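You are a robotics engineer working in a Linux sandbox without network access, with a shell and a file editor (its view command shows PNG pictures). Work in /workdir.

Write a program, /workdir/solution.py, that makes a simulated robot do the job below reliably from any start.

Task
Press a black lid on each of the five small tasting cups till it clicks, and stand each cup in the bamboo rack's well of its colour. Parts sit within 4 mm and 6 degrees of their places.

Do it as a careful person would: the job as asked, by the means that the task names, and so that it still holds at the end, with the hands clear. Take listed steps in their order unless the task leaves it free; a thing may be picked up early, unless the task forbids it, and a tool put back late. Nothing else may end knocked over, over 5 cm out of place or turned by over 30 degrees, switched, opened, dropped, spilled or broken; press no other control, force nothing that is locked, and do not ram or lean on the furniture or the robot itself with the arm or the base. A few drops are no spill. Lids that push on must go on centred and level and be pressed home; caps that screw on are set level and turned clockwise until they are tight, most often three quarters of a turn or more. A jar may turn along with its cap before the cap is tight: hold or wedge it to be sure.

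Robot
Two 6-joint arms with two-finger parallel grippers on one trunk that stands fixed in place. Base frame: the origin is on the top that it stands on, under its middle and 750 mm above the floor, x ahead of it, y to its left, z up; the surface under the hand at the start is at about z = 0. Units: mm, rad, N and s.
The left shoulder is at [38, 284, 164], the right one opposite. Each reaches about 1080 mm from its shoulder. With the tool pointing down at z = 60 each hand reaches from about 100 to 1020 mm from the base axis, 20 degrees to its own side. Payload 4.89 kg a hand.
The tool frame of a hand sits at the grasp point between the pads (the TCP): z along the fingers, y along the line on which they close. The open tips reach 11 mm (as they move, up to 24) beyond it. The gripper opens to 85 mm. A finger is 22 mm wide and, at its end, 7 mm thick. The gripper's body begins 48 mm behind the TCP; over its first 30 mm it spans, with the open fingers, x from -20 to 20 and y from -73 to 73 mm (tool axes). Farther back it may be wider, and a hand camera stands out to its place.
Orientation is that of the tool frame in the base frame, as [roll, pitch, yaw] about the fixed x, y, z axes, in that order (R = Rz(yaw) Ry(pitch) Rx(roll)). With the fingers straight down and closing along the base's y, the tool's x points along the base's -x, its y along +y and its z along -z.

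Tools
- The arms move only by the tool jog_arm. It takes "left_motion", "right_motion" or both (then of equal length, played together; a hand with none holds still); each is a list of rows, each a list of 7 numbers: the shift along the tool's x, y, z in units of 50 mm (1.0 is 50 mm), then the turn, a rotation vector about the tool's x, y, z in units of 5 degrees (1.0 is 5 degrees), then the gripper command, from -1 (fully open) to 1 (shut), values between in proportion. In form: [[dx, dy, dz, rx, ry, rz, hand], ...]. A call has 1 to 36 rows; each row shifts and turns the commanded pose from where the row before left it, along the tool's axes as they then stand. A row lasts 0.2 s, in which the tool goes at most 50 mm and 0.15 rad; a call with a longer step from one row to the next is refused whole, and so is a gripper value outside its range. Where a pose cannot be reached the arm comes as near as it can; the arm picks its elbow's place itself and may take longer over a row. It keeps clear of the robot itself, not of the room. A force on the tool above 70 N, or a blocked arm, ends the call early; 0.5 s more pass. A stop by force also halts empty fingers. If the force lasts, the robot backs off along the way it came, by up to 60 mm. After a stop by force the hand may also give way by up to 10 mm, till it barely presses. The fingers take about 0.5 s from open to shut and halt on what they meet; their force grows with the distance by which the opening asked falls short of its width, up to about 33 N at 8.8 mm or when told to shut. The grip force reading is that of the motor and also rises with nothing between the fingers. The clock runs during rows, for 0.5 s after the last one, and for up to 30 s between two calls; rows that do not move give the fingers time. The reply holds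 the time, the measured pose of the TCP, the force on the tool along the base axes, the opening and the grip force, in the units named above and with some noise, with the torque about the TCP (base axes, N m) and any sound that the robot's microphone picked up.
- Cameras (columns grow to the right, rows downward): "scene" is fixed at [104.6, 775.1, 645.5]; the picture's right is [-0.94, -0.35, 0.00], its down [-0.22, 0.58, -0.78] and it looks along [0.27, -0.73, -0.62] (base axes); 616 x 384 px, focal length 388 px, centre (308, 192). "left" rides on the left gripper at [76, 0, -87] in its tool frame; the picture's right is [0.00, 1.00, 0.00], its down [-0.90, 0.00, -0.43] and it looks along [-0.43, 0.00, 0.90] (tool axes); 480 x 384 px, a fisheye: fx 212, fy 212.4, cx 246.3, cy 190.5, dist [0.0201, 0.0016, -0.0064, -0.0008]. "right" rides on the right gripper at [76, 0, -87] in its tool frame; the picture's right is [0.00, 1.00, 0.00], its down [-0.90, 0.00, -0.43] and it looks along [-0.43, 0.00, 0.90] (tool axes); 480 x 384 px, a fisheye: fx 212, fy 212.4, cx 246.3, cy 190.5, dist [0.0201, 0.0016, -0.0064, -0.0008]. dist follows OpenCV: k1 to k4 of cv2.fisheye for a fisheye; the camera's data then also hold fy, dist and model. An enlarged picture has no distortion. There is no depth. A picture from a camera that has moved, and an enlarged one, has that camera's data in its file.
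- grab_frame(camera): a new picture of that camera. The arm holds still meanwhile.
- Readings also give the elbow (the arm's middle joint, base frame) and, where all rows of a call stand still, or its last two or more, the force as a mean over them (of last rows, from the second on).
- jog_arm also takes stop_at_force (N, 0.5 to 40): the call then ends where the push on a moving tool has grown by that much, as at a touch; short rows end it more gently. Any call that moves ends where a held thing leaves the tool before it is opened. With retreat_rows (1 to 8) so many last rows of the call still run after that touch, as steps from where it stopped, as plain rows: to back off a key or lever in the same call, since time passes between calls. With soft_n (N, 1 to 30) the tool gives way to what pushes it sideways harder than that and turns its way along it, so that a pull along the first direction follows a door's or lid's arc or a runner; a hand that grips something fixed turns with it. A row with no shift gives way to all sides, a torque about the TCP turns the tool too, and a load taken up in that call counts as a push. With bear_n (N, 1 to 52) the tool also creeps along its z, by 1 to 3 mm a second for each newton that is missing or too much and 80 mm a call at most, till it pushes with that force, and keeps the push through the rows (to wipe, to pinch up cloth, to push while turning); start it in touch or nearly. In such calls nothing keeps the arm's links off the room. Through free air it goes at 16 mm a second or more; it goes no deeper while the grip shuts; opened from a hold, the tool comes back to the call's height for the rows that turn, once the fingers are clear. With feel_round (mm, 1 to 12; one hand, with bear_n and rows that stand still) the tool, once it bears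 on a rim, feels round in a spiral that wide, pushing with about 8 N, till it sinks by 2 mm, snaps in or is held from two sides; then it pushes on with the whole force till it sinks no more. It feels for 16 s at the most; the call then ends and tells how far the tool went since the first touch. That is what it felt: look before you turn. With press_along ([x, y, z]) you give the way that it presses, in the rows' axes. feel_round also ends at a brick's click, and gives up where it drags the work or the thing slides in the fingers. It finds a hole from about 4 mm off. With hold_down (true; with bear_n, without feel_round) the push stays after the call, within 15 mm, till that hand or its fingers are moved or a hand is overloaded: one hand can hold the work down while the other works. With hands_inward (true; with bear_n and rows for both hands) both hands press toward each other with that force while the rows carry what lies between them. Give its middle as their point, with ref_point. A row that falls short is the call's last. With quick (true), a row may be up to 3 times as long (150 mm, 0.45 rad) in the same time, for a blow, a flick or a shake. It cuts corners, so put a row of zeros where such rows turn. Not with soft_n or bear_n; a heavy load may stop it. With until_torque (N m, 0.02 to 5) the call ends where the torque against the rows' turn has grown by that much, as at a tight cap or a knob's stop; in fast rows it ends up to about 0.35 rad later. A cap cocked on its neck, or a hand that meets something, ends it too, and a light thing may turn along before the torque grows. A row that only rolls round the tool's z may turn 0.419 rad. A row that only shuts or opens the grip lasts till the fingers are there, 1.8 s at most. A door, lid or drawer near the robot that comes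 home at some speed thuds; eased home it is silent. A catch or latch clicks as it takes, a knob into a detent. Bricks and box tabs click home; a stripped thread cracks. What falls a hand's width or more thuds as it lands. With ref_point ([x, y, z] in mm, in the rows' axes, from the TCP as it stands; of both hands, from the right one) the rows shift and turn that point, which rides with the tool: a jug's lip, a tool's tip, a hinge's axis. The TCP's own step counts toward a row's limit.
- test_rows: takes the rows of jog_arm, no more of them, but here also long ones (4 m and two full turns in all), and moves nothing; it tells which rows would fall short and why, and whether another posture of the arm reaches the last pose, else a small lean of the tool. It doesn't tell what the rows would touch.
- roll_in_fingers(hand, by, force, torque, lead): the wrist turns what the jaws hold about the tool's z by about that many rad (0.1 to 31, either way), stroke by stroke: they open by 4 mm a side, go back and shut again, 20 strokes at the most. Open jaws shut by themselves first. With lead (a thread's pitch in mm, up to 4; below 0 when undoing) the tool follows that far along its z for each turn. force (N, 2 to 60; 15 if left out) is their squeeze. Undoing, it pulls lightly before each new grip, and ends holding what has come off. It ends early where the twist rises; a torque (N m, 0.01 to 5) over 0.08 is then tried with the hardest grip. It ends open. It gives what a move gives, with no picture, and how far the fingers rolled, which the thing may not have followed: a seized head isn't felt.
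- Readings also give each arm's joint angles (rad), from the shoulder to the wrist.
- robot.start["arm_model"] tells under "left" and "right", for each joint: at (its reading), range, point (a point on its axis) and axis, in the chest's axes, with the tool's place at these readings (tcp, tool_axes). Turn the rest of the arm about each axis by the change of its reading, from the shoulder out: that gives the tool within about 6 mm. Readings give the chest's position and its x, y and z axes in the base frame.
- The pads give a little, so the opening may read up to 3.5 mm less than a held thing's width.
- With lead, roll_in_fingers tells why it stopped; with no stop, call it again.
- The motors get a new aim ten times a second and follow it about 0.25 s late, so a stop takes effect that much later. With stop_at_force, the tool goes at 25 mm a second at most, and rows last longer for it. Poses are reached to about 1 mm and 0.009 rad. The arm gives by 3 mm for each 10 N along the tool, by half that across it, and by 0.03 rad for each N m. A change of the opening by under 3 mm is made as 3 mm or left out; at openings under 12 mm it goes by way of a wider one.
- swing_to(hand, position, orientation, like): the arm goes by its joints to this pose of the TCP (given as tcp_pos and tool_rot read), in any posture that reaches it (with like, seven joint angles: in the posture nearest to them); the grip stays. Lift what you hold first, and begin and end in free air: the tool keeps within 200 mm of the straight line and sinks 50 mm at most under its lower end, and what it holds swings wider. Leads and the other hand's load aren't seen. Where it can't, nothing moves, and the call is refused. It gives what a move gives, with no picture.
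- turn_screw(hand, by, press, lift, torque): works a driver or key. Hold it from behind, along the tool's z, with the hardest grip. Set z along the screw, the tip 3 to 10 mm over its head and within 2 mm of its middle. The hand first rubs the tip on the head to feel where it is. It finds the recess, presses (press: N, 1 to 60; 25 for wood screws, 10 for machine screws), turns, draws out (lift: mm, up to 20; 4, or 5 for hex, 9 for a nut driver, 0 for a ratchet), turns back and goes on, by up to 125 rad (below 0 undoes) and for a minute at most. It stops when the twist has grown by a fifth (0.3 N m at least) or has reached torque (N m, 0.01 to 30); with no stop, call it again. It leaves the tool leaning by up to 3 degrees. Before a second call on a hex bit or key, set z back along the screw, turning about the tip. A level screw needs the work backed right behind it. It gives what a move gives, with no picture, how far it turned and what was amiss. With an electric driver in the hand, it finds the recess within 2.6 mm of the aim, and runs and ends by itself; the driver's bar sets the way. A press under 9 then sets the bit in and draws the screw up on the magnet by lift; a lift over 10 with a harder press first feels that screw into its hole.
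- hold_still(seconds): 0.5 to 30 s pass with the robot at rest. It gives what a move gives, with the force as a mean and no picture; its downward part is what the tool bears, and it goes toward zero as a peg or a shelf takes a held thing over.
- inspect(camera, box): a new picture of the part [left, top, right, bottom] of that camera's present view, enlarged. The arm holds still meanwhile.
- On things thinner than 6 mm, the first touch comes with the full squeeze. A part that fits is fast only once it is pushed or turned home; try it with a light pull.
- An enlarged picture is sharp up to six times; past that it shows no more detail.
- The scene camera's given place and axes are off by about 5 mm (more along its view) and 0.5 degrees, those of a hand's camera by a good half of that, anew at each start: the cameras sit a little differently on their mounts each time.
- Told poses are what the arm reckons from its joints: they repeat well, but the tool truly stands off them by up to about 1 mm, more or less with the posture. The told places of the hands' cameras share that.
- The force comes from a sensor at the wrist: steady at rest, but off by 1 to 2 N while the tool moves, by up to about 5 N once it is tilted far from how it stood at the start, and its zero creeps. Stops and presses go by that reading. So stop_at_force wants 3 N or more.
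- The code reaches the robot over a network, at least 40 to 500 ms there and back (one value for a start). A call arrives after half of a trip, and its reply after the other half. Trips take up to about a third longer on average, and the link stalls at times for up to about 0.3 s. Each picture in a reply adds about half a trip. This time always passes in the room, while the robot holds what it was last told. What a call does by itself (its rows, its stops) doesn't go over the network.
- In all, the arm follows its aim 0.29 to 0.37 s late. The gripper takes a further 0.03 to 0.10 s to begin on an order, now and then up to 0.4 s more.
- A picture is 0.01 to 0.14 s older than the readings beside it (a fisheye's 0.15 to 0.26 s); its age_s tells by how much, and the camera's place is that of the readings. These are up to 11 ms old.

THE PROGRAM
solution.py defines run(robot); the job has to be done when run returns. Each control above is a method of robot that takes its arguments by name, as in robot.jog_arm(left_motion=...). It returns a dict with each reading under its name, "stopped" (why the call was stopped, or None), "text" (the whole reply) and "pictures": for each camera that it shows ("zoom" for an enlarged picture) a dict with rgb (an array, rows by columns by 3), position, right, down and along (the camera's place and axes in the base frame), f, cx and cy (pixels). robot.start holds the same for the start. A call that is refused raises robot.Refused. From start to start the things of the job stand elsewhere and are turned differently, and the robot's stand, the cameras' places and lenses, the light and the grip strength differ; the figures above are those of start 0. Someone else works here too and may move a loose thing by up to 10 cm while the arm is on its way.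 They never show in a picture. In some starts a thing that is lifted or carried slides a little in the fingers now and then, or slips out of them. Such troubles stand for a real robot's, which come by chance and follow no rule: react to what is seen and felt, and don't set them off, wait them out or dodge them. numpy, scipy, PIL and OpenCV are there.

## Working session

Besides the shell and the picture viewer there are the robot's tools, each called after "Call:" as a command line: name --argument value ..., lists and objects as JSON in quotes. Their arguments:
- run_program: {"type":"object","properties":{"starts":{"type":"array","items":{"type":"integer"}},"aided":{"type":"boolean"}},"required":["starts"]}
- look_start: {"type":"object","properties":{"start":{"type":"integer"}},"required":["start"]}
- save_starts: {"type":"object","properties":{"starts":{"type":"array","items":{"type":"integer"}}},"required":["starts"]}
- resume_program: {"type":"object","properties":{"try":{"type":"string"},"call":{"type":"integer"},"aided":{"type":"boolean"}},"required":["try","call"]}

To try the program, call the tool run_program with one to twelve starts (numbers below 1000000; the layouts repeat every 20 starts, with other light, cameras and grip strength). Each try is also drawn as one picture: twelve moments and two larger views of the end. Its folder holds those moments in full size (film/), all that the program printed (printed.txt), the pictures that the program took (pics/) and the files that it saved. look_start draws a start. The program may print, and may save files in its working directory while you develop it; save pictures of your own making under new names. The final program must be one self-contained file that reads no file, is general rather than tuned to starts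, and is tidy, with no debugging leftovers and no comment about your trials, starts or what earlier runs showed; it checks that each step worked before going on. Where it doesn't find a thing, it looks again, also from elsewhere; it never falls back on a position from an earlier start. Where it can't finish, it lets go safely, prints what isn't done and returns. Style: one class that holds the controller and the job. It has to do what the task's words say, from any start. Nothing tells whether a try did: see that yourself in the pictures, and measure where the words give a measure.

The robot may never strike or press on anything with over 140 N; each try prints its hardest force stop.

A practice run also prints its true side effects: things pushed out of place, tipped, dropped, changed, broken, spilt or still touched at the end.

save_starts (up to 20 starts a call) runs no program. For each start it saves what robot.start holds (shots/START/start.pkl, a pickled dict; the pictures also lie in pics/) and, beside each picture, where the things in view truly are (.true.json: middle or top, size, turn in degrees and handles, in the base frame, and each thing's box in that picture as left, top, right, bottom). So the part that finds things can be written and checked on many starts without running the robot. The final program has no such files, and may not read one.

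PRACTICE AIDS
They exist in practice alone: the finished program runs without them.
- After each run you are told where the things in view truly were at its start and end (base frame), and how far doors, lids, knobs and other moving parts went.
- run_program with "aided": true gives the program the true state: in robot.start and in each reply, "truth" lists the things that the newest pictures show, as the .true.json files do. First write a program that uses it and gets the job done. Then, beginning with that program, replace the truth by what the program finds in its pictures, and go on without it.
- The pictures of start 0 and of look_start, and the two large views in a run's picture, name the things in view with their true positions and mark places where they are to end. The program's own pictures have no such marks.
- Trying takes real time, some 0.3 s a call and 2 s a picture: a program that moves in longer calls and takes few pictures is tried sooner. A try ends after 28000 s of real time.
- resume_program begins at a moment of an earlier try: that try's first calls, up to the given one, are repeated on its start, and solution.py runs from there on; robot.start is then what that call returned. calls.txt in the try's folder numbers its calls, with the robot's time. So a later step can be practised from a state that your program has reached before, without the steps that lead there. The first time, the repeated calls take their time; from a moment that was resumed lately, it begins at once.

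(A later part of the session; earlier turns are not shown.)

```bash
cd /workdir; cat src/a_head.py src/b_vision.py
```

```text
"""Lid five tasting cups and stand each in the rack's well of its colour.

Lengths are in mm, angles in degrees and forces in N, in the robot's base frame.
"""
from itertools import product
from types import SimpleNamespace as Record

import cv2
import numpy as np
from scipy.optimize import least_squares
from scipy.spatial.transform import Rotation

UP = np.array([0.0, 0.0, 1.0])
SIDES = {"left": 1, "right": -1}
OTHER = {"left": "right", "right": "left"}

# Board and rack: half sizes and the heights of their tops. The rack's x points away from its labels.
BOARD_HALF, BOARD_TOP = np.array([165.0, 390.0]), 12.0
RACK_HALF, RACK_TOP = np.array([43.0, 195.0]), 38.0
WELL_X, WELL_YS, WELL_RADIUS, WELL_FLOOR = 9.1, np.arange(2, -3, -1) * 76.0, 21.4, 18.0
LABEL_NEAR, LABEL_FAR, LABEL_HALF = -38.9, -20.3, 29.8

# Cups and lids are bodies of revolution, given as (height, radius) rings.
CUP_HEIGHT, LID_HEIGHT, LID_SEAT = 64.0, 15.0, 58.0
CUP_WIDTH, LID_WIDTH, FOOT_RADIUS = 52.0, 58.0, 18.55
LYING_SLOPES = {False: np.radians(7.0), True: np.radians(10.0)}
CUP_SLEEVE = ((9.0, 19.4), (61.5, 24.6))
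CUP_RIM = ((61.6, 25.3), (62.7, 26.1), (63.8, 25.3))
CUP_MOUTH = ((63.0, 23.4),)
LID = ((0.0, 28.6), (6.0, 28.1), (8.2, 27.35), (8.2, 23.95), (16.0, 22.0), (14.6, 19.15), (12.2, 18.0))

# The area that is searched for things, and the grid on which it is mapped.
AREA_LOW, AREA_HIGH, AREA_CELL = np.array([48.0, -500.0]), np.array([628.0, 500.0]), 4.0
GOOD_FIT, SURE_FIT = 0.45, 0.6

# The arms: where they wait, the yaws that their wrists allow, and how far the wrist is behind the TCP.
REST = np.array([520.0, 400.0, 380.0])
YAW_RANGE = {"left": (-150.0, 100.0), "right": (-100.0, 150.0)}
WRIST = 242.0
TILTS = (-42.0, 66.0)
TOUCH, HARDEST_PRESS = 3.0, 58.0
ROUNDS = 12


class Setback(Exception):
    """A step did not go as planned; the scene has to be looked at anew."""


def unit(vector):
    return vector / np.maximum(np.linalg.norm(vector, axis=-1, keepdims=True), 1e-9)


def facing(yaw=0.0, tilt=0.0):
    """Tool rotation with the fingers down; a positive tilt swings them toward the camera's side."""
    return Rotation.from_euler("ZY", [yaw, 180.0 + tilt], degrees=True)


def yaw_and_tilt(turn):
    _, across, ahead = turn.as_matrix().T
    yaw = np.degrees(np.arctan2(-across[0], across[1]))
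    return yaw, np.degrees(np.arctan2(-spun(ahead, -yaw)[0], -ahead[2]))


def spun(points, angle):
    """Points turned about the vertical."""
    return Rotation.from_euler("z", angle, degrees=True).apply(points)


def frame_of(axis):
    """Rows x, y, z of a frame whose z is the axis (or of one frame for each axis)."""
    side = unit(np.cross(axis, [0.31, 0.83, 0.46]))
    return np.stack([side, np.cross(axis, side), axis], axis=-2)


def rings(profile, count=48):
    """Points on the rings of a profile, about the z axis."""
    angles = np.arange(count) * 2 * np.pi / count
    return np.array([[r * np.cos(a), r * np.sin(a), h] for h, r in profile for a in angles])


def directions(count):
    """Unit vectors spread evenly over the sphere."""
    heights, angles = 1.0 - (2.0 * np.arange(count) + 1.0) / count, 2.39996 * np.arange(count)
    radii = np.sqrt(1.0 - heights ** 2)
    return np.column_stack([radii * np.cos(angles), radii * np.sin(angles), heights])


def changed(record, **changes):
    return Record(**{**vars(record), **changes})


def project(view, points):
    local = (points - view.position) @ view.axes
    return view.centre + view.focal * local[..., :2] / np.maximum(local[..., 2:], 1.0)


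def sample(image, pixels):
    """Values of an image at sub-pixel places given as rows by columns by (u, v)."""
    return cv2.remap(image, pixels.astype(np.float32), None, cv2.INTER_LINEAR, borderMode=cv2.BORDER_CONSTANT)


def chroma(logs):
    """Red-green and yellow-blue parts of log colours; they do not depend on brightness."""
    return logs @ np.array([[0.707, 0.408], [-0.707, 0.408], [0.0, -0.816]], np.float32)


def fingertip(opening):
    """How far the fingertips reach beyond the TCP."""
    return np.interp(opening, [0, 25, 45, 58, 70, 85], [24.3, 24.2, 22.4, 19.9, 16.6, 11.1])


def gripper_boxes(opening):
    """Boxes round the fingers, their links, the body, its base, the camera and the wrist, in tool axes."""
    half, tip = opening / 2, fingertip(opening)
    return np.array([((-11, half, tip - 38), (11, half + 8, tip)),
                     ((-11, -half - 8, tip - 38), (11, -half, tip)),
                     ((-18, half + 2, -48), (18, half + 32, tip - 37)),
                     ((-18, -half - 32, -48), (18, -half - 2, tip - 37)),
                     ((-20, -73, -78), (20, 73, -48)),
                     ((-40, -62, -150), (40, 62, -78)),
                     ((40, -25, -120), (100, 25, -70)),
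                     ((-60, -60, -290), (60, 60, -150))], float)


def gripper_points(opening):
    return np.array([point for low, high in gripper_boxes(opening) for point in product(
        *(np.linspace(a, b, min(int((b - a) / 11) + 2, 5)) for a, b in zip(low, high)))])


class TastingFlight:
    """Finds the cups, the lids and the rack with the hands' cameras, and does the job with both arms."""

    def __init__(self, robot):
        self.robot = robot
        self.reading = robot.start
        self.asked = {hand: 85.0 for hand in SIDES}
        self.mounts = {hand: np.zeros(6) for hand in SIDES}
        self.whites, self.lenses, self.bases = {}, {}, {}
        for hand in SIDES:
            picture, (position, turn) = robot.start["pictures"][hand], self.pose(hand)
            self.lenses[hand] = Record(
                position=turn.inv().apply(picture["position"] - position), focal=picture["f"],
                axes=turn.inv().apply([picture[key] for key in ("right", "down", "along")]).T,
                centre=np.array([picture["cx"], picture["cy"]]), size=np.array(picture["rgb"].shape[1::-1]))
            foot = np.array(robot.start["arm_model"][hand]["point"][0]) @ np.array(robot.start["chest axes"])
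            self.bases[hand] = (foot + robot.start["chest position"])[:2]
        self.board = self.rack = self.labels = None
        self.cups, self.lids = {}, []
        self.clicked = set()
        self.held = None
        self.surveys = self.clicks = 0
        self.chance = np.random.default_rng(0)
    # ------------------------------------------------------------------ pictures

    def picture(self, hand, box):
        reply = self.robot.inspect(camera=hand, box=[int(edge) for edge in box])
        return self.make_view(hand, reply["pictures"]["zoom"], self.pose(hand), self.reading[hand + "_opening"])

    def zoom(self, hand, point, radius):
        """An enlarged picture of what lies within a radius of a point."""
        position, turn = self.pose(hand)
        lens = self.lenses[hand]
        ray = (turn.inv().apply(point - position) - lens.position) @ lens.axes
        middle = lens.centre + lens.focal * np.arctan2(np.linalg.norm(ray[:2]), ray[2]) * unit(ray[:2])
        half = np.clip(lens.focal * np.arctan2(radius, np.linalg.norm(ray)), 40.0, 110.0)
        middle = np.clip(middle, half, lens.size - half)
        return self.picture(hand, [*(middle - half), *(middle + half)])

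    def make_view(self, hand, picture, pose, opening):
        """A picture with its camera, and the mask of the pixels that the gripper leaves free."""
        rgb = cv2.GaussianBlur(picture["rgb"].astype(np.float32), (0, 0), 0.7)
        view = Record(hand=hand, tool=pose[1], told_position=np.array(picture["position"]),
                      told_axes=np.column_stack([picture[key] for key in ("right", "down", "along")]),
                      focal=picture["f"], centre=np.array([picture["cx"], picture["cy"]]) - 0.5,
                      logs=np.log(rgb + 8.0), free=np.ones(rgb.shape[:2], np.float32),
                      grain=1.5 * np.median(np.abs(rgb[2:] - rgb[:-2])))
        self.mount(view, self.mounts[hand])
        for low, high in gripper_boxes(opening)[:5]:
            corners = np.array(list(product(*zip(low - 2, high + 2)))) + [0.0, 3.0 * np.sign(low[1] + high[1]), 0.0]
            self.hide(view, pose[0] + pose[1].apply(corners))
        return view

    @staticmethod
    def mount(view, error):
        """Corrects the camera's told place by the error of its mount (shift and turn in tool axes)."""
        turn = Rotation.from_rotvec(view.tool.apply(error[3:]), degrees=True)
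        view.position = view.told_position + view.tool.apply(error[:3])
        view.axes = turn.as_matrix() @ view.told_axes

    @staticmethod
    def hide(view, points):
        hull = cv2.convexHull(np.clip(project(view, points), -9999, 9999).astype(np.int32))
        cv2.fillConvexPoly(view.free, hull, 0.0)

    # ------------------------------------------------------------------ fitting models to edges

    @staticmethod
    def find_edges(view, pixels, normals, reach, slack):
        """Offsets along the normals to the contour in the picture, and the strength of each edge.

        The contour is first shifted as a whole by up to reach pixels; each point then moves by up to slack."""
        span = int(1.5 * reach + slack) + 3
        places = pixels[:, None] + np.arange(-span, span + 1)[:, None] * normals[:, None]
        across = normals[:, None, ::-1] * [1.0, -1.0]
        logs = sum(sample(view.logs, places + shift * across) for shift in (-1.5, 0.0, 1.5)) / 3
        free = sample(view.free, places) > 0.99
        step = np.roll(logs, -1, axis=1) - np.roll(logs, 1, axis=1)
        size = np.maximum(np.linalg.norm(step, axis=2) / 1.5 - view.grain * np.exp(-logs.mean(axis=2)), 0.0)
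        size *= free & np.roll(free, 2, axis=1) & np.roll(free, -2, axis=1)
        strength = size / (size + 0.12)
        rows = np.arange(len(pixels))
        shifts = np.array(list(product(np.arange(-int(reach), int(reach) + 1), repeat=2)))
        columns = np.rint(shifts @ normals.T).astype(int) + span
        middle = columns[np.argmax(cv2.blur(strength, (2 * int(slack / 2) + 1, 1))[rows, columns].sum(axis=1))]
        near = np.abs(np.arange(2 * span + 1) - middle[:, None]) / slack
        peak = np.argmax(size * np.maximum(1.0 - 0.5 * near ** 2, 0.0) * (near <= 1.0), axis=1).clip(1, 2 * span - 1)
        before, at, after = (size[rows, peak + k] for k in (-1, 0, 1))
        fraction = np.clip(0.5 * (after - before) / np.maximum(2 * at - before - after, 1e-6), -0.5, 0.5)
        return peak + fraction - span, strength[rows, peak] * (at >= np.maximum(before, after))

    def fit(self, views, contour, image, guess, spread, reach, slack=2.0):
        """Parameters that lay a model's contour on the edges in the views, and how well it lies (0 to 1).

        contour(view, parameters) gives the two ends of short pieces in the model's frame;
        image(view, parameters, points) gives their pixels and the pixels per mm."""
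        guess = values = np.array(guess, float)
        quality = 0.0
        for whole, play in ((reach, slack), (0.0, 0.75 * slack), (0.0, 0.6 * slack)):
            marks = []
            for view in views:
                starts, ends = contour(view, values)
                pixels, scale = image(view, values, starts)
                normals = unit(image(view, values, ends)[0] - pixels)[:, ::-1] * [1.0, -1.0]
                seen = sample(view.free, pixels[None])[0] > 0.99
                if seen.sum() >= 12:
                    offsets, strength = self.find_edges(view, pixels[seen], normals[seen], whole * scale, max(play * scale, 1.6))
                    marks.append((view, starts[seen], pixels[seen] + offsets[:, None] * normals[seen],
                                  normals[seen], strength, max(0.35 * scale, 0.6)))
            if not marks:
                return guess, 0.0
            weights = np.concatenate([mark[4] for mark in marks])

            def misses(trial):
                return np.concatenate([((image(view, trial, points)[0] - found) * normals).sum(axis=1) / noise
                                       for view, points, found, normals, _, noise in marks])

            def residuals(trial):
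                miss = misses(trial)
                return np.concatenate([np.sign(miss) * np.sqrt(weights * np.log1p(miss ** 2)), (trial - guess) / spread])

            values = least_squares(residuals, values, x_scale=spread, max_nfev=25).x
            quality = np.mean(np.minimum(weights / 0.4, 1.0) * (np.abs(misses(values)) < 1.5))
        return values, quality

    @staticmethod
    def pixels_and_scale(view, points):
        return project(view, points), view.focal / np.linalg.norm(points.mean(axis=0) - view.position)

    @staticmethod
    def rectangle(low, high, height, pitch):
        corners = np.array([[*low, height], [high[0], low[1], height], [*high, height], [low[0], high[1], height]])
        starts, ends = [], []
        for first, second in zip(corners, np.roll(corners, -1, axis=0)):
            along = np.arange(pitch / 2, np.linalg.norm(second - first) - pitch / 3, pitch)
            starts.append(first + along[:, None] * unit(second - first))
            ends.append(starts[-1] + unit(second - first))
        return np.vstack(starts), np.vstack(ends)

    def rack_contour(self):
        labels = [self.rectangle((LABEL_NEAR, y - LABEL_HALF), (LABEL_FAR, y + LABEL_HALF), RACK_TOP, 3.0)
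                  for y in WELL_YS]
        return tuple(map(np.concatenate, zip(*labels)))

    @staticmethod
    def laid(pose, points):
        """Points of the board or the rack in the base frame; pose is x, y and yaw."""
        return spun(points, pose[2]) + [pose[0], pose[1], 0.0]

    def fit_flat(self, views, contour, guess, reach):
        def image(view, pose, points):
            return self.pixels_and_scale(view, self.laid(pose, points))
        return self.fit(views, lambda *_: contour, image, guess, np.array([10.0, 10.0, 3.0]), reach)

    def fit_rack(self, views, guess, reach):
        """The rack's pose from its labels; several yaws are tried, as the lettering has edges too."""
        contour = self.rack_contour()
        fits = [self.fit_flat(views, contour, guess + np.array([0.0, 0.0, turn]), reach) for turn in (0.0, -1.2, 1.2, -2.4, 2.4)]
        return max(fits, key=lambda fit: fit[1])

    def fit_mount(self, views):
        """Finds the error of a camera's mount, along with the rack's pose, from views of the rack."""
        def image(view, values, points):
            self.mount(view, values[3:])
            return self.pixels_and_scale(view, self.laid(values, points))
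        contour = self.rack_contour()
        spread = np.array([10.0, 10.0, 3.0, 3.0, 3.0, 5.0, 0.4, 0.4, 0.4])
        fits = [self.fit(views, lambda *_: contour, image, [*guess, *np.zeros(6)], spread, 9.0)
                for guess in [self.fit_rack([view], self.rack, 9.0)[0] for view in views[:2]]]
        values, quality = max(fits, key=lambda fit: fit[1])
        return values[:3], values[3:], quality
```

```bash
cd /workdir; cat src/c_find.py src/d_things.py
```

```text
    # ------------------------------------------------------------------ finding the board and the rack

    @staticmethod
    def mosaic(views, layer, height):
        """What the views show at each cell of the area on a level plane; NaN where a view does not see it."""
        x, y = np.meshgrid(*(np.arange(low, high, AREA_CELL) for low, high in zip(AREA_LOW, AREA_HIGH)), indexing="ij")
        cells = np.dstack([x, y, np.full_like(x, height)])
        maps = []
        for view in views:
            pixels = project(view, cells)
            values = sample(layer(view), pixels)
            values[sample(view.free, pixels) < 0.99] = np.nan
            maps.append(values)
        return np.ma.masked_invalid(maps)

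    @staticmethod
    def find_rectangle(chart, half):
        """Pose of the rectangle of this size that stands out most from its border in a chart of the area."""
        span = int((np.hypot(*half) + 30) / AREA_CELL)
        x, y = np.mgrid[-span:span + 1, -span:span + 1] * AREA_CELL
        best = (-np.inf, None)
        for yaw in range(-30, 31, 1):
            local = spun(np.column_stack([x.ravel(), y.ravel(), 0 * x.ravel()]), -yaw)[:, :2]
            outside = (np.abs(local) - half).max(axis=1).reshape(x.shape)
            kernel = (-np.sign(outside) * (np.abs(outside) < 24)).astype(np.float32)
            score = cv2.filter2D(chart.astype(np.float32), -1, kernel, borderType=cv2.BORDER_REPLICATE)
            cell = np.unravel_index(np.argmax(score), score.shape)
            if score[cell] > best[0]:
                best = (score[cell], np.array([*(AREA_LOW + AREA_CELL * np.array(cell)), yaw]))
        return best[1]

    def find_board(self, views):
        red = self.mosaic(views, lambda view: view.logs[..., 0] - np.median(view.logs[..., 0]), BOARD_TOP)
        guess = self.find_rectangle(np.ma.median(red, axis=0).filled(0.0), BOARD_HALF)
        return self.fit_flat(views, self.rectangle(-BOARD_HALF, BOARD_HALF, BOARD_TOP, 10.0), guess, 8.0)

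    def balance(self, views):
        """Takes each camera's brightness and colour cast from the board."""
        spots = self.laid(self.board, np.array(list(product(range(-150, 151, 15), range(-370, 371, 15), [BOARD_TOP]))))
        for hand in SIDES:
            shown = [sample(view.logs, project(view, spots)[None])[sample(view.free, project(view, spots)[None]) > 0.99]
                     for view in views if view.hand == hand]
            self.whites[hand] = np.median(np.vstack(shown), axis=0)

    def tint(self, view):
        return chroma(view.logs - self.whites[view.hand])

    def find_rack(self, views):
        vivid = self.mosaic(views, lambda view: np.minimum(np.linalg.norm(self.tint(view), axis=2), 0.4), RACK_TOP)
        guess = self.find_rectangle(np.ma.median(vivid, axis=0).filled(0.0), RACK_HALF)
        return self.fit_rack(views, guess, 8.0)

    def read_labels(self, views):
        """The tint of each well's label."""
        tints = []
        for y in WELL_YS:
            border = self.rectangle((LABEL_NEAR + 2.5, y - LABEL_HALF + 2.5), (LABEL_FAR - 2.5, y + LABEL_HALF - 2.5),
                                    RACK_TOP, 2.0)[0]
            pixels = [project(view, self.laid(self.rack, border))[None] for view in views]
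            tints.append(np.median(np.vstack([sample(self.tint(view), at)[sample(view.free, at) > 0.99]
                                              for view, at in zip(views, pixels)]), axis=0))
        return np.array(tints)
    # ------------------------------------------------------------------ cups and lids in pictures

    @staticmethod
    def top_of(thing):
        """The profile of a lid, or of the lid or the rim on a cup."""
        if thing.colour is None:
            return np.array(LID)
        return np.array(LID) + [LID_SEAT, 0.0] if thing.lidded else np.array(CUP_RIM)

    def surface(self, thing):
        """Points on the rings of a thing, in the base frame."""
        profile = [*self.top_of(thing), *[(0.0, FOOT_RADIUS)] * (thing.colour is not None)]
        return thing.foot + rings(profile, 24) @ frame_of(thing.axis)

    @staticmethod
    def lid_edges(eye, either_side):
        """Pieces of a lid's rings that its own shell does not hide from an eye."""
        points = rings(LID, 48)
        rays = points[:, None] + unit(eye - points)[:, None] * np.geomspace(0.7, 50.0, 12)[:, None]
        radii = np.linalg.norm(rays[..., :2], axis=2)
        height = rays[..., 2] - np.interp(radii, *np.array(LID)[::-1].T[::-1])
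        under = ((height < -0.3) & (radii < LID[0][1])).any(axis=1)
        points = points[~under | (either_side & (height < 0.3).all(axis=1))]
        return points, points + unit(np.cross(UP, points))

    @staticmethod
    def outline(profile, eye):
        """Pieces of the outline of a convex body of revolution, as seen from an eye."""
        points = rings(profile, 72)
        local = (points - eye) @ frame_of(unit(points.mean(axis=0) - eye)).T
        flat = (1000.0 * local[:, :2] / local[:, 2:]).astype(np.float32)
        order = cv2.convexHull(flat, returnPoints=False).ravel()
        order = np.append(order, order[0])
        length = np.append(0.0, np.cumsum(np.linalg.norm(np.diff(flat[order], axis=0), axis=1)))
        along = (np.arange(64) + 0.5) / 64
        first, middle, second = (np.column_stack([np.interp((along + lead) * length[-1], length, column)
                                                  for column in points[order].T]) for lead in (-0.007, 0.0, 0.007))
        return middle, middle + second - first

    def edges(self, thing, eye):
        """The pieces of edges that a thing shows to an eye, in its own frame."""
        if thing.colour is None:
            return self.lid_edges(eye, True)
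        if thing.lidded:
            pieces = [np.array(self.lid_edges(eye - LID_SEAT * UP, False)) + LID_SEAT * UP]
        else:
            pieces = [self.outline(CUP_RIM, eye)] + [self.outline(CUP_MOUTH, eye)] * int(unit(eye - CUP_HEIGHT * UP)[2] > 0.3)
        sleeve, top = np.array(self.outline(CUP_SLEEVE, eye)), self.top_of(thing)
        height, radius = top[np.argmax(top[:, 1])]
        crossing = sleeve[0] + (eye - sleeve[0]) * ((height - sleeve[0, :, 2]) / (eye[2] - sleeve[0, :, 2]))[:, None]
        shown = (np.linalg.norm(crossing[:, :2], axis=1) > radius + 1.0) | (eye[2] < height)
        return np.concatenate([*pieces, sleeve[:, shown & (sleeve[0, :, 2] < height - 2.0)]], axis=1)

    def fit_thing(self, views, thing, reach, shift, lean):
        """The thing laid on its edges in the views; shift and lean tell how sure its pose is."""
        frame = frame_of(thing.axis)
        pivot = np.array([0.0, 0.0, 8.0 if thing.colour is None else CUP_HEIGHT - 2.0])

        def placed(values, points):
            turned = Rotation.from_rotvec([*values[3:], 0.0], degrees=True).apply(points - pivot)
            return thing.foot + values[:3] + (turned + pivot) @ frame

        def contour(view, values):
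            origin = placed(values, np.zeros(3))
            return self.edges(thing, (placed(values, np.eye(3)) - origin) @ (view.position - origin))

        def image(view, values, points):
            return self.pixels_and_scale(view, placed(values, points))

        views = [view for view in views if self.shows(view, thing.foot + pivot @ frame)]
        slack = 1.2 if thing.colour is None or thing.lidded else 2.0
        values, quality = self.fit(views, contour, image, np.zeros(5), np.array([*shift, lean, lean]), reach, slack)
        foot, head = placed(values, np.array([[0.0, 0.0, 0.0], [0.0, 0.0, 1.0]]))
        return changed(thing, foot=foot, axis=head - foot, quality=quality)

    @staticmethod
    def shows(view, point):
        pixel = project(view, point)
        return np.all(pixel > 5) and np.all(pixel < np.array(view.free.shape[::-1]) - 5)

    @staticmethod
    def values_at(view, layer, points):
        """The values of a picture's layer at those of the points that are not hidden."""
        pixels = project(view, points)[None]
        return sample(layer, pixels)[sample(view.free, pixels) > 0.99]

    def has_shade(self, views, thing):
        """Whether the pictures are black where a thing's lid would be, or else white at its rim."""
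        top, black = self.top_of(thing), thing.colour is None or thing.lidded
        points = thing.foot + rings((top[1:] + top[:-1]) / 2 - [0.0, 0.6]) @ frame_of(thing.axis)
        shades = np.vstack([self.values_at(view, view.logs, points) - self.whites[view.hand] for view in views])
        return len(shades) > 0 and (np.median(shades) < -0.55) == black

    def colour_of(self, views, cup):
        """The well whose label has the hue of a cup's sleeve, if the sleeve is seen and any has."""
        frame = frame_of(cup.axis)
        points = rings([(h, np.interp(h, *zip(*CUP_SLEEVE))) for h in range(22, 57, 3)], 36)
        tints = []
        for view in views:
            eye, view = frame @ (view.position - cup.foot), changed(view, free=view.free.copy())
            self.hide(view, cup.foot + rings(self.top_of(cup)) @ frame)
            facing_eye = unit(points * [1, 1, 0]) @ unit(eye) > 0.15
            if facing_eye.any():
                tints += list(self.values_at(view, self.tint(view), cup.foot + points[facing_eye] @ frame))
        tints = np.reshape(tints, (-1, 2))
        votes = ((unit(tints) @ unit(self.labels).T > 0.92) & (np.linalg.norm(tints, axis=1) > 0.12)[:, None]).sum(axis=0)
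        return int(np.argmax(votes)) if votes.max() > max(0.3 * len(tints), 8) else None

    def at_rest(self, thing):
        """The thing put exactly into the way of resting that it is near; resting tells if there is one."""
        axes = [UP, -UP]
        if thing.colour is not None:
            slope = LYING_SLOPES[thing.lidded]
            axes.append(unit(thing.axis * [1, 1, 0]) * np.cos(slope) + UP * np.sin(slope))
        axis = max(axes, key=lambda axis: axis @ thing.axis)
        rested = changed(thing, axis=axis, foot=thing.foot + (thing.axis - axis) * self.length(thing) / 2, resting=True)
        levels = [0.0, BOARD_TOP] if self.ground(self.middle(thing))[0] < RACK_TOP else [WELL_FLOOR, RACK_TOP]
        gap = min(self.surface(rested)[:, 2].min() - np.array(levels), key=abs)
        if axis @ thing.axis > np.cos(np.radians(4.0)) and abs(gap) < 4.5:
            return changed(rested, foot=rested.foot - gap * UP)
        return changed(thing, resting=False)

    def best_match(self, views, guesses, reach):
        """The thing that the views bear out best, starting from each of the guesses; None if none fits."""
        fits = sorted((self.fit_thing(views, guess, reach, (8.0, 8.0, 5.0), 8.0) for guess in guesses), key=lambda fit: -fit.quality)
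        found = []
        for thing in fits[:8]:
            for _ in range(2):
                thing = self.fit_thing(views, thing, 3.0, (8.0, 8.0, 8.0), 8.0)
            thing.quality = np.mean([self.fit_thing([view], thing, 2.5, (2.0, 2.0, 2.0), 2.0).quality for view in views])
            if thing.quality > GOOD_FIT and self.has_shade(views, thing):
                colour = None if thing.colour is None else self.colour_of(views, thing)
                if (colour is None) == (thing.colour is None):
                    found.append(self.at_rest(changed(thing, colour=colour)))
        return max(found, key=lambda thing: thing.quality, default=None)

    # ------------------------------------------------------------------ surveying the table

    def paint(self, view):
        """Maps of where each label's colour, and last of all black, stands out in a view."""
        tint, window = self.tint(view), np.ones((81, 81), np.uint8)
        rack = changed(view, free=np.ones_like(view.free))
        self.hide(rack, self.laid(self.rack, np.array(list(product(*zip(-RACK_HALF, RACK_HALF), (BOARD_TOP, RACK_TOP))))))
        maps = []
        for label, y in zip(self.labels, WELL_YS):
            along, across = unit(label), unit(label)[::-1] * [1, -1]
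            match = cv2.GaussianBlur((tint @ along - 2.0 * np.abs(tint @ across)).astype(np.float32), (0, 0), 1.0)
            match = np.maximum(match, 0.0)
            ground = cv2.morphologyEx(match, cv2.MORPH_OPEN, window)
            if (rack.free == 0).any():
                ground[rack.free == 0] = np.percentile(match[rack.free == 0], 70)
            marks = changed(view, free=np.ones_like(view.free))
            self.hide(marks, self.laid(self.rack, rings([(RACK_TOP, WELL_RADIUS + 4)]) + [WELL_X, y, 0]))
            self.hide(marks, self.laid(self.rack, np.array(list(product(
                (-RACK_HALF[0] - 2, LABEL_FAR + 3), (y - LABEL_HALF - 3, y + LABEL_HALF + 3), (BOARD_TOP, RACK_TOP))))))
            maps.append(np.clip((match - ground) / (0.4 * np.linalg.norm(label)), 0.0, 1.0) * marks.free)
        dark = cv2.morphologyEx(view.logs.max(axis=2), cv2.MORPH_BLACKHAT, window)
        view.maps = [layer.astype(np.float32) for layer in (*maps, np.clip(dark, 0.0, 1.0))]

    def ground(self, places):
        """Height of what a thing would stand on at each of these places."""
        places = np.atleast_2d(places)
        heights = np.where(self.inside(self.board, BOARD_HALF, places) > 0, BOARD_TOP, 0.0)
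        return np.where(self.inside(self.rack, RACK_HALF, places) > 0, RACK_TOP, heights)

    @staticmethod
    def inside(pose, half, places):
        """How far places lie inside a rectangle's edge."""
        places = np.atleast_2d(places)
        local = spun(np.column_stack([places[:, :2] - pose[:2], np.zeros(len(places))]), -pose[2])
        return (half - np.abs(local[:, :2])).min(axis=1)

    def well(self, colour):
        return self.laid(self.rack, np.array([WELL_X, WELL_YS[colour], WELL_FLOOR]))

    def peaks(self, views, layer, heights, least):
        """The places where a map shows a patch of a cup's width in all views, at one of the heights; strongest first."""
        charts = []
        for height in heights:
            chart = self.mosaic(views, lambda view: view.maps[layer], height).mean(axis=0).filled(0.0).astype(np.float32)
            charts.append(cv2.GaussianBlur(chart, (0, 0), 16.0 / AREA_CELL) - cv2.GaussianBlur(chart, (0, 0), 32.0 / AREA_CELL))
        chart, level = np.max(charts, axis=0), np.argmax(charts, axis=0)
        cells = np.argwhere((chart == cv2.dilate(chart, np.ones((9, 9), np.uint8))) & (chart > least))
        places = [np.append(AREA_LOW + AREA_CELL * cell, heights[level[tuple(cell)]])
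                  for cell in sorted(cells, key=lambda cell: -chart[tuple(cell)])]
        return [place for place in places if np.all(place[:2] > AREA_LOW + 25) and np.all(place[:2] < AREA_HIGH - 25)]

    def sleeve_score(self, views, colour, feet, axis):
        """How well a cup of this colour with its foot at each of these places explains the views."""
        (low, narrow), (high, wide) = CUP_SLEEVE
        points = rings(list(zip(np.linspace(low + 3, high - 5, 5), np.linspace(narrow, wide, 5))), 16)
        normals = unit(unit(points * [1, 1, 0]) - 0.1 * UP) @ frame_of(axis)
        points, middle = points @ frame_of(axis), feet.mean(axis=0) + CUP_HEIGHT / 2 * axis
        score, area = np.zeros(len(feet)), 1e-9
        for view in views:
            if self.shows(view, middle) and unit(view.position - middle)[2] > 0.55:
                weights = np.maximum(normals @ unit(view.position - middle), 0.0)
                pixels = project(view, feet[:, None] + points)
                score += (sample(view.maps[colour], pixels) - 0.25) * sample(view.free, pixels) @ weights
                area += len(points) / np.pi
        return score / area

    def guess_cup(self, views, colour, place):
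        """The likeliest ways in which a cup stands or lies at a place that shows its colour."""
        slope = LYING_SLOPES[False]
        lying = [spun([np.cos(slope), 0.0, np.sin(slope)], heading) for heading in range(0, 360, 15)]
        places = place[:2] + np.array(list(product(np.arange(-24.0, 25.0, 3.0), repeat=2)))
        guesses = []
        for axis, height in [(UP, 32.0), (-UP, 36.0)] + [(axis, 22.7) for axis in lying]:
            feet = np.column_stack([places, self.ground(places) + height]) - CUP_HEIGHT / 2 * axis
            scores = self.sleeve_score(views, colour, feet, axis)
            guesses.append((scores.max(), feet[np.argmax(scores)], axis))
        best = max(guesses[2:], key=lambda guess: guess[0])
        reverse = max((guess for guess in guesses[2:] if guess[2] @ best[2] < 0), key=lambda guess: guess[0])
        return [Record(colour=colour, lidded=lidded, foot=foot, axis=axis)
                for _, foot, axis in sorted([*guesses[:2], best, reverse], key=lambda guess: -guess[0]) for lidded in (False, True)]

    def guess_black(self, place):
        """What a black patch may be: a lid either way up, or the lid on a cup of some colour."""
        ground = np.append(place[:2], self.ground(place))
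        well = min(map(self.well, range(len(WELL_YS))), key=lambda well: np.linalg.norm(well - ground))
        lids = [Record(colour=None, lidded=False, foot=ground, axis=UP),
                Record(colour=None, lidded=False, foot=ground + LID_HEIGHT * UP, axis=-UP)]
        cup = Record(colour=0, lidded=True, foot=well if np.linalg.norm((well - ground)[:2]) < 15.0 else ground, axis=UP)
        return [cup, *lids] if place[2] > 60.0 else [*lids, cup]

    def leads(self, views, known):
        """Groups of guesses, one for each place that is worth a closer look."""
        for thing in known:
            yield [thing] + [changed(thing, lidded=not thing.lidded)] * (thing.colour is not None)
        coloured = [self.peaks(views, colour, [38.0], 0.012)[:3] for colour in range(len(WELL_YS))]
        black = self.peaks(views, -1, [18.0, 45.0, 82.0], 0.12)
        for rank, patches in enumerate((black[:10], black[10:16], black[16:22])):
            for colour, places in enumerate(coloured):
                if colour not in self.cups and rank < len(places):
                    yield self.guess_cup(views, colour, places[rank])
            yield from map(self.guess_black, patches)

    def look_around(self, place):
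        """Close pictures of a place from two sides."""
        hand = self.take_turn(place)
        views = []
        for side in (-1, 1)[::1 if self.pose(hand)[0][1] < place[1] else -1]:
            spot = np.array([np.clip(place[0] - 15.0, 220.0, 560.0), place[1] + 95.0 * side])
            away = spot - self.bases[hand]
            self.travel(hand, [*(self.bases[hand] + unit(away) * max(np.linalg.norm(away), 270.0)), 200.0], facing())
            views.append(self.zoom(hand, place, 70.0))
        return views

    def examine(self, guesses):
        return self.best_match(self.look_around(self.middle(guesses[0])), guesses, 10.0)

    def is_known(self, thing):
        """Whether a thing is, or takes up the room of, one that has been found."""
        return any(self.distance(other, self.middle(thing)) < -2.0 for other in self.things())

    def all_found(self):
        return len(self.cups) == len(WELL_YS) <= len(self.lids) + sum(cup.lidded for cup in self.cups.values())

    def survey(self):
        """Looks over the whole area and finds the board, the rack, the cups and the loose lids."""
        views, shift = [], 25.0 * (self.surveys % 3 - 1) * (self.surveys > 0)
        self.surveys += 1
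        for hand, side in SIDES.items():
            self.take_turn([0.0, side])
            for x, y in ((420.0, 340.0), (300.0, 190.0), (420.0, 50.0)):
                self.travel(hand, [x + abs(shift), side * y + shift, 320.0], facing())
                views += [self.picture(hand, box) for box in ([31, 0, 246, 215], [246, 0, 461, 215])]
        self.locate_rack(views)
        for view in views:
            self.paint(view)
        known, self.cups, self.lids = self.things(), {}, []
        for guesses in self.leads(views, known):
            if self.all_found():
                break
            thing = None if self.is_known(guesses[0]) else self.examine(guesses)
            if thing and not self.is_known(thing):
                self.keep(thing)

    def locate_rack(self, views):
        """Finds the board and the rack; the first time, also the cameras' errors and the wells' colours."""
        self.board, quality = self.find_board(views)
        if quality < 0.15:
            raise Setback("the board is not to be seen")
        self.balance(views)
        fits = [self.find_rack(views)]
        if self.labels is not None:
            fits.append(self.fit_rack(views, self.rack, 4.0))
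        self.rack, quality = max(fits, key=lambda fit: fit[1])
        if quality < 0.2:
            raise Setback("the rack is not to be seen")
        if self.labels is None:
            self.labels = self.read_labels(self.calibrate())
            for view in views:
                self.mount(view, self.mounts[view.hand])
            self.board = self.find_board(views)[0]

    def calibrate(self):
        """Finds the error of each camera's mount from close pictures of the rack, and returns these."""
        close = []
        for hand, side in reversed(SIDES.items()):
            self.take_turn([0.0, side])
            views = []
            for x, y, z, yaw in ((30, 50, 260, 0), (30, -40, 150, 0), (-20, 0, 170, 85), (-20, 0, 170, -85)):
                self.travel(hand, self.laid(self.rack, np.array([x, side * y, z])), facing(yaw))
                views.append(self.picture(hand, [141, 0, 351, 210]))
            rack, error, quality = self.fit_mount(views)
            if quality < 0.65:
                raise Setback("the views of the rack do not agree")
            self.rack, self.mounts[hand] = rack, error
            for view in views:
                self.mount(view, error)
            close += views
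        return close
```

```bash
cd /workdir; cat src/e_motion.py
```

```text
    # ------------------------------------------------------------------ moving the arms

    def pose(self, hand):
        return (np.array(self.reading[hand + "_tcp_pos"], float),
                Rotation.from_euler("xyz", self.reading[hand + "_tool_rot"]))

    def rows(self, hand, poses, step, swing=0.13):
        """Rows that lead the tool from where it is through the poses, in straight lines."""
        position, turn = self.pose(hand)
        grip, rows = 1.0 - 2.0 * self.asked[hand] / 85.0, []
        for target, aim in poses:
            shift, twist = target - position, (turn.inv() * aim).as_rotvec()
            count = int(max(np.linalg.norm(shift) / step, np.linalg.norm(twist) / swing)) + 1
            for index in range(count):
                along = (turn * Rotation.from_rotvec(twist * index / count)).inv().apply(shift / count)
                rows.append([*map(float, along / 50.0), *map(float, np.degrees(twist / count) / 5.0), grip])
            position, turn = target, aim
        return rows

    def move(self, hand, poses, step=40.0, **options):
        """Moves through the poses and lets the arm settle; tells whether it was stopped on the way."""
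        rows = self.rows(hand, poses, step)
        rows += [[0.0] * 6 + rows[-1][6:]] * 2
        for first in range(0, len(rows), 36):
            self.reading = self.robot.jog_arm(**{hand + "_motion": rows[first:first + 36]}, **options)
            self.clicks += "snap" in str(self.reading.get("heard"))
            if self.reading["stopped"]:
                return True
        return False

    def shift(self, hand, by, step=40.0, **options):
        position, turn = self.pose(hand)
        return self.move(hand, [(position + by, turn)], step, **options)

    def grip(self, hand, opening):
        self.asked[hand] = float(np.clip(opening, 0.0, 85.0))
        for _ in range(3):
            if not self.shift(hand, np.zeros(3)):
                break

    def safe_height(self, hand, turn):
        """The TCP's height at which the fingers and what they hold pass over everything."""
        tops = [self.surface(thing)[:, 2].max() for thing in self.things()]
        below = 28.0
        if self.held:
            below = max(below, np.linalg.norm(self.surface(self.held)[:, [0, 2]], axis=1).max())
        return max([WELL_FLOOR + LID_SEAT + LID_HEIGHT, *tops]) + 12.0 + below

    def route(self, hand, target, aim):
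        """Poses that lead up, across and down to a pose, turning the way that the wrist allows."""
        position, turn = self.pose(hand)
        safe = self.safe_height(hand, turn)
        start, end = (np.array([*at[:2], max(at[2], safe)]) for at in (position, target))
        halfway = facing(*np.mean([yaw_and_tilt(turn), yaw_and_tilt(aim)], axis=0))
        poses = [(start, turn)] * int(start[2] > position[2] + 1.0)
        poses += [((start + end) / 2, halfway), (end, aim)]
        return poses + [(np.array(target, float), aim)] * int(end[2] > target[2] + 1.0)

    def travel(self, hand, target, aim):
        if self.move(hand, self.route(hand, target, aim)):
            raise Setback("the arm was stopped on its way")
        self.settle(hand, target, aim)

    def settle(self, hand, target, aim, tolerance=2.5):
        """Takes out what is left between the tool's pose and the one asked for."""
        for _ in range(3):
            position, turn = self.pose(hand)
            miss = np.linalg.norm(position - target)
            if miss < tolerance and (turn.inv() * aim).magnitude() < 0.012 * tolerance:
                return
            if miss > 25.0 or self.move(hand, [(np.array(target, float), aim)]):
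                break
        if np.linalg.norm(self.pose(hand)[0] - target) > 3.0:
            raise Setback("the arm did not reach its place")

    def rest(self, hand):
        """Takes a hand up and out to its side of the table."""
        target, (position, turn) = REST * [1, SIDES[hand], 1], self.pose(hand)
        if np.linalg.norm(position - target) > 5.0:
            if position[2] > 250.0:
                self.move(hand, [(np.array([*position[:2], target[2]]), turn)])
            self.travel(hand, target, facing())

    @staticmethod
    def hand_for(place):
        return "left" if place[1] > 0 else "right"

    def take_turn(self, place):
        """The hand on whose side a place lies; the other one makes room."""
        self.rest(OTHER[self.hand_for(place)])
        return self.hand_for(place)

    # ------------------------------------------------------------------ choosing poses

    def things(self):
        return [*self.cups.values(), *self.lids]

    @staticmethod
    def length(thing):
        return LID_HEIGHT if thing.colour is None else LID_SEAT + LID_HEIGHT if thing.lidded else CUP_HEIGHT

    @staticmethod
    def middle(thing):
        return thing.foot + thing.axis * (LID_HEIGHT if thing.colour is None else CUP_HEIGHT) / 2

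    def distance(self, thing, points):
        """How far points are from a thing, roughly."""
        along = (points - thing.foot) @ thing.axis
        across = np.linalg.norm(points - thing.foot - along[..., None] * thing.axis, axis=-1)
        radius = LID_WIDTH / 2 if thing.colour is None or thing.lidded else CUP_WIDTH / 2
        return np.maximum(across - radius, np.maximum(-along, along - self.length(thing)))

    def clearance(self, points, spared):
        """The least distance of points from the other things, the rack, the robot's post and the area's bounds."""
        on_board = spun(points - [*self.board[:2], 0.0], -self.board[2])
        leaflet = np.max([(BOARD_HALF[0] + 10.0 - on_board[:, 0]) * 0.88 + points[:, 2] * 0.47,
                          np.abs(on_board[:, 1]) - 285.0, points[:, 2] - 275.0], axis=0)
        beyond = np.maximum(np.minimum(BOARD_HALF[0] + 140.0 - on_board[:, 0], on_board[:, 1] + BOARD_HALF[1] + 90.0),
                            points[:, 2] - 260.0)
        post = np.linalg.norm(points[:, :2], axis=1) - np.where(points[:, 2] < 125.0, 78.0, 45.0)
        rack = np.maximum(-self.inside(self.rack, RACK_HALF, points), 5.0 * (points[:, 2] - RACK_TOP))
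        board = np.maximum(-self.inside(self.board, BOARD_HALF, points), 15.0 * (points[:, 2] - BOARD_TOP))
        others = [self.distance(thing, points) for thing in self.things() if thing is not spared]
        return np.min([leaflet, beyond, post, rack, board, 15.0 * points[:, 2], *others])

    def rate(self, hand, option, points, spared):
        """What speaks against a pose of the tool; infinite where it is not clear or not for this arm."""
        yaw = yaw_and_tilt(option.turn)[0]
        reach = np.linalg.norm((option.position - option.turn.apply([0, 0, WRIST]))[:2] - self.bases[hand])
        if not (YAW_RANGE[hand][0] <= yaw <= YAW_RANGE[hand][1] and 232.0 < reach < 830.0):
            return np.inf
        room = self.clearance(option.position + option.turn.apply(points), spared)
        if room < 1.0:
            return np.inf
        return option.cost - min(room, 12.0) + 0.01 * abs(yaw) + 0.25 * max(265.0 - reach, reach - 780.0, 0.0)

    def in_reach(self, hand, poses):
        rows = self.rows(hand, poses, 80.0, 0.3)
        return len(rows) <= 36 and "every row is in reach" in self.robot.test_rows(**{hand + "_motion": rows})["text"]

    def choose(self, hand, options, opening, spared):
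        """Of options with a cost, a position and a turn, the best one that is clear and in reach.

        With each survey, chance has a greater say, so that what failed is not repeated in the same way."""
        points = gripper_points(opening)
        costs = np.array([self.rate(hand, option, points, spared) for option in options])
        for index in np.argsort(costs + self.chance.uniform(0.0, 0.6 * self.surveys, len(costs)))[:25]:
            option = options[index]
            if costs[index] < np.inf and self.in_reach(hand, self.route(hand, option.position, option.turn)):
                return option
        return None

    def grasp(self, thing, yaw, tilt):
        """The tool's pose for holding a thing, and the thing's width there."""
        turn = facing(yaw, tilt)
        if thing.colour is None:
            height, depth, width = 3.5, 3.5, LID_WIDTH
        elif thing.axis[2] < -0.7:
            height, depth, width = 16.0, 11.0, 41.0
        elif thing.axis[2] < 0.7:
            height, depth, width = 32.0, 11.0, 45.0
        else:
            height, depth, width = 62.0, 14.0, LID_WIDTH if thing.lidded else CUP_WIDTH
        aside = np.clip(tilt / 4.0, -5.0, 5.0) * (thing.colour is None and abs(thing.axis[2]) > 0.98)
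        position = thing.foot + height * thing.axis + turn.apply([aside, 0.0, depth - fingertip(width)])
        tips = position + turn.apply(list(product((-11, 11), (-width / 2 - 7, width / 2 + 7), [fingertip(width)])))
        floor = self.ground(self.middle(thing))[0] if self.surface(thing)[:, 2].min() > 30.0 else BOARD_TOP * (
            self.inside(self.board, BOARD_HALF, self.middle(thing))[0] > 0)
        return Record(position=position + UP * max(floor + 1.5 - tips[:, 2].min(), 0.0), turn=turn, width=width, cost=0.0)

    def grasps(self, thing):
        """Ways to take a thing, with the fingers closing level and square to its axis."""
        heading = np.degrees(np.arctan2(thing.axis[1], thing.axis[0]))
        yaws = np.arange(-150, 151, 15) if abs(thing.axis[2]) > 0.99 else (heading + np.array([0, 180])) % 360 - 180
        options = []
        for yaw, tilt in product(yaws, range(-30, 61 if thing.axis[2] < -0.7 else 37, 6)):
            option = self.grasp(thing, yaw, tilt)
            slant = self.slant(option.turn.inv().apply(thing.axis))
            if thing.axis[2] > 0.7 or thing.colour is None:
                option.cost = 0.4 * min(abs(slant), 180.0 - abs(slant))
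            elif thing.axis[2] < -0.7:
                option.cost = 0.4 * abs(slant)
            else:
                option.cost = 0.2 * abs(tilt) if not TILTS[0] < slant < TILTS[1] else 0.3 * abs(slant) - 50.0
            options.append(option)
        return options

    @staticmethod
    def slant(axis):
        """The tool's tilt at which an axis, given in tool axes, points up."""
        return np.degrees(np.arctan2(axis[0], -axis[2]))

    def posed(self, foot, yaw, lean=0.0):
        """The tool's pose that brings the held thing's foot to a place, its axis leaning toward the camera's side."""
        turn = facing(yaw, self.slant(self.held.axis) - lean)
        return Record(position=foot - turn.apply(self.held.foot), turn=turn, foot=foot, lean=lean, cost=0.0)

    def ways_to_stand(self, foot):
        return [self.posed(foot, yaw) for yaw in range(-150, 151, 15)]

    def ways_to_lay(self, spot):
        """Poses that lay the held cup down so that it can be taken anew, with the fingers slanting toward its foot."""
        options, slope = [], LYING_SLOPES[self.held.lidded]
        for yaw, side in product(range(-150, 151, 30), (1, -1)):
            axis = spun([-side * np.cos(slope), 0.0, np.sin(slope)], yaw)
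            foot = spot + FOOT_RADIUS * np.cos(slope) * UP - CUP_HEIGHT / 2 * axis * [1, 1, 0]
            option = self.posed(foot, yaw, side * (90.0 - np.degrees(slope)))
            again = self.grasp(changed(self.held, foot=foot, axis=axis), (yaw + 90 - 90 * side + 180) % 360 - 180, -30.0)
            option.cost = self.rate(self.hand_for(spot), again, gripper_points(again.width + 14.0), None)
            options += [option] * int(TILTS[0] < yaw_and_tilt(option.turn)[1] < TILTS[1])
        return options

    def good_for_pressing(self, places):
        """Whether a cup at each place stands wholly on the board, where both hands can work on it."""
        places = np.atleast_2d(places)
        reach = np.array([np.linalg.norm(places[:, :2] - base, axis=1) for base in self.bases.values()])
        return ((self.inside(self.board, BOARD_HALF, places) > 16.0) & (self.inside(self.rack, RACK_HALF, places) < -18.0)
                & (reach.min(axis=0) > 265.0) & (reach.max(axis=0) < 720.0))

    def free_spots(self, near):
        """Roomy places on the board, best first and some way apart."""
        spots = self.laid(self.board, np.array(list(product(range(-130, 131, 10), range(-350, 351, 10), [BOARD_TOP]))))
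        spots = spots[self.good_for_pressing(spots) & self.good_for_pressing(spots + [0, 12, 0])
                      & self.good_for_pressing(spots - [0, 12, 0])]
        room = np.min([np.linalg.norm((spots - self.middle(thing))[:, :2], axis=1) for thing in self.things()]
                      + [45.0 - self.inside(self.rack, RACK_HALF, spots), np.full(len(spots), 105.0)], axis=0)
        chosen = []
        for index in np.argsort(0.03 * np.linalg.norm((spots - near)[:, :2], axis=1) - room):
            if room[index] > 70.0 and all(np.linalg.norm(spots[index] - other) > 35.0 for other in chosen):
                chosen.append(spots[index])
        return chosen[:10]
```

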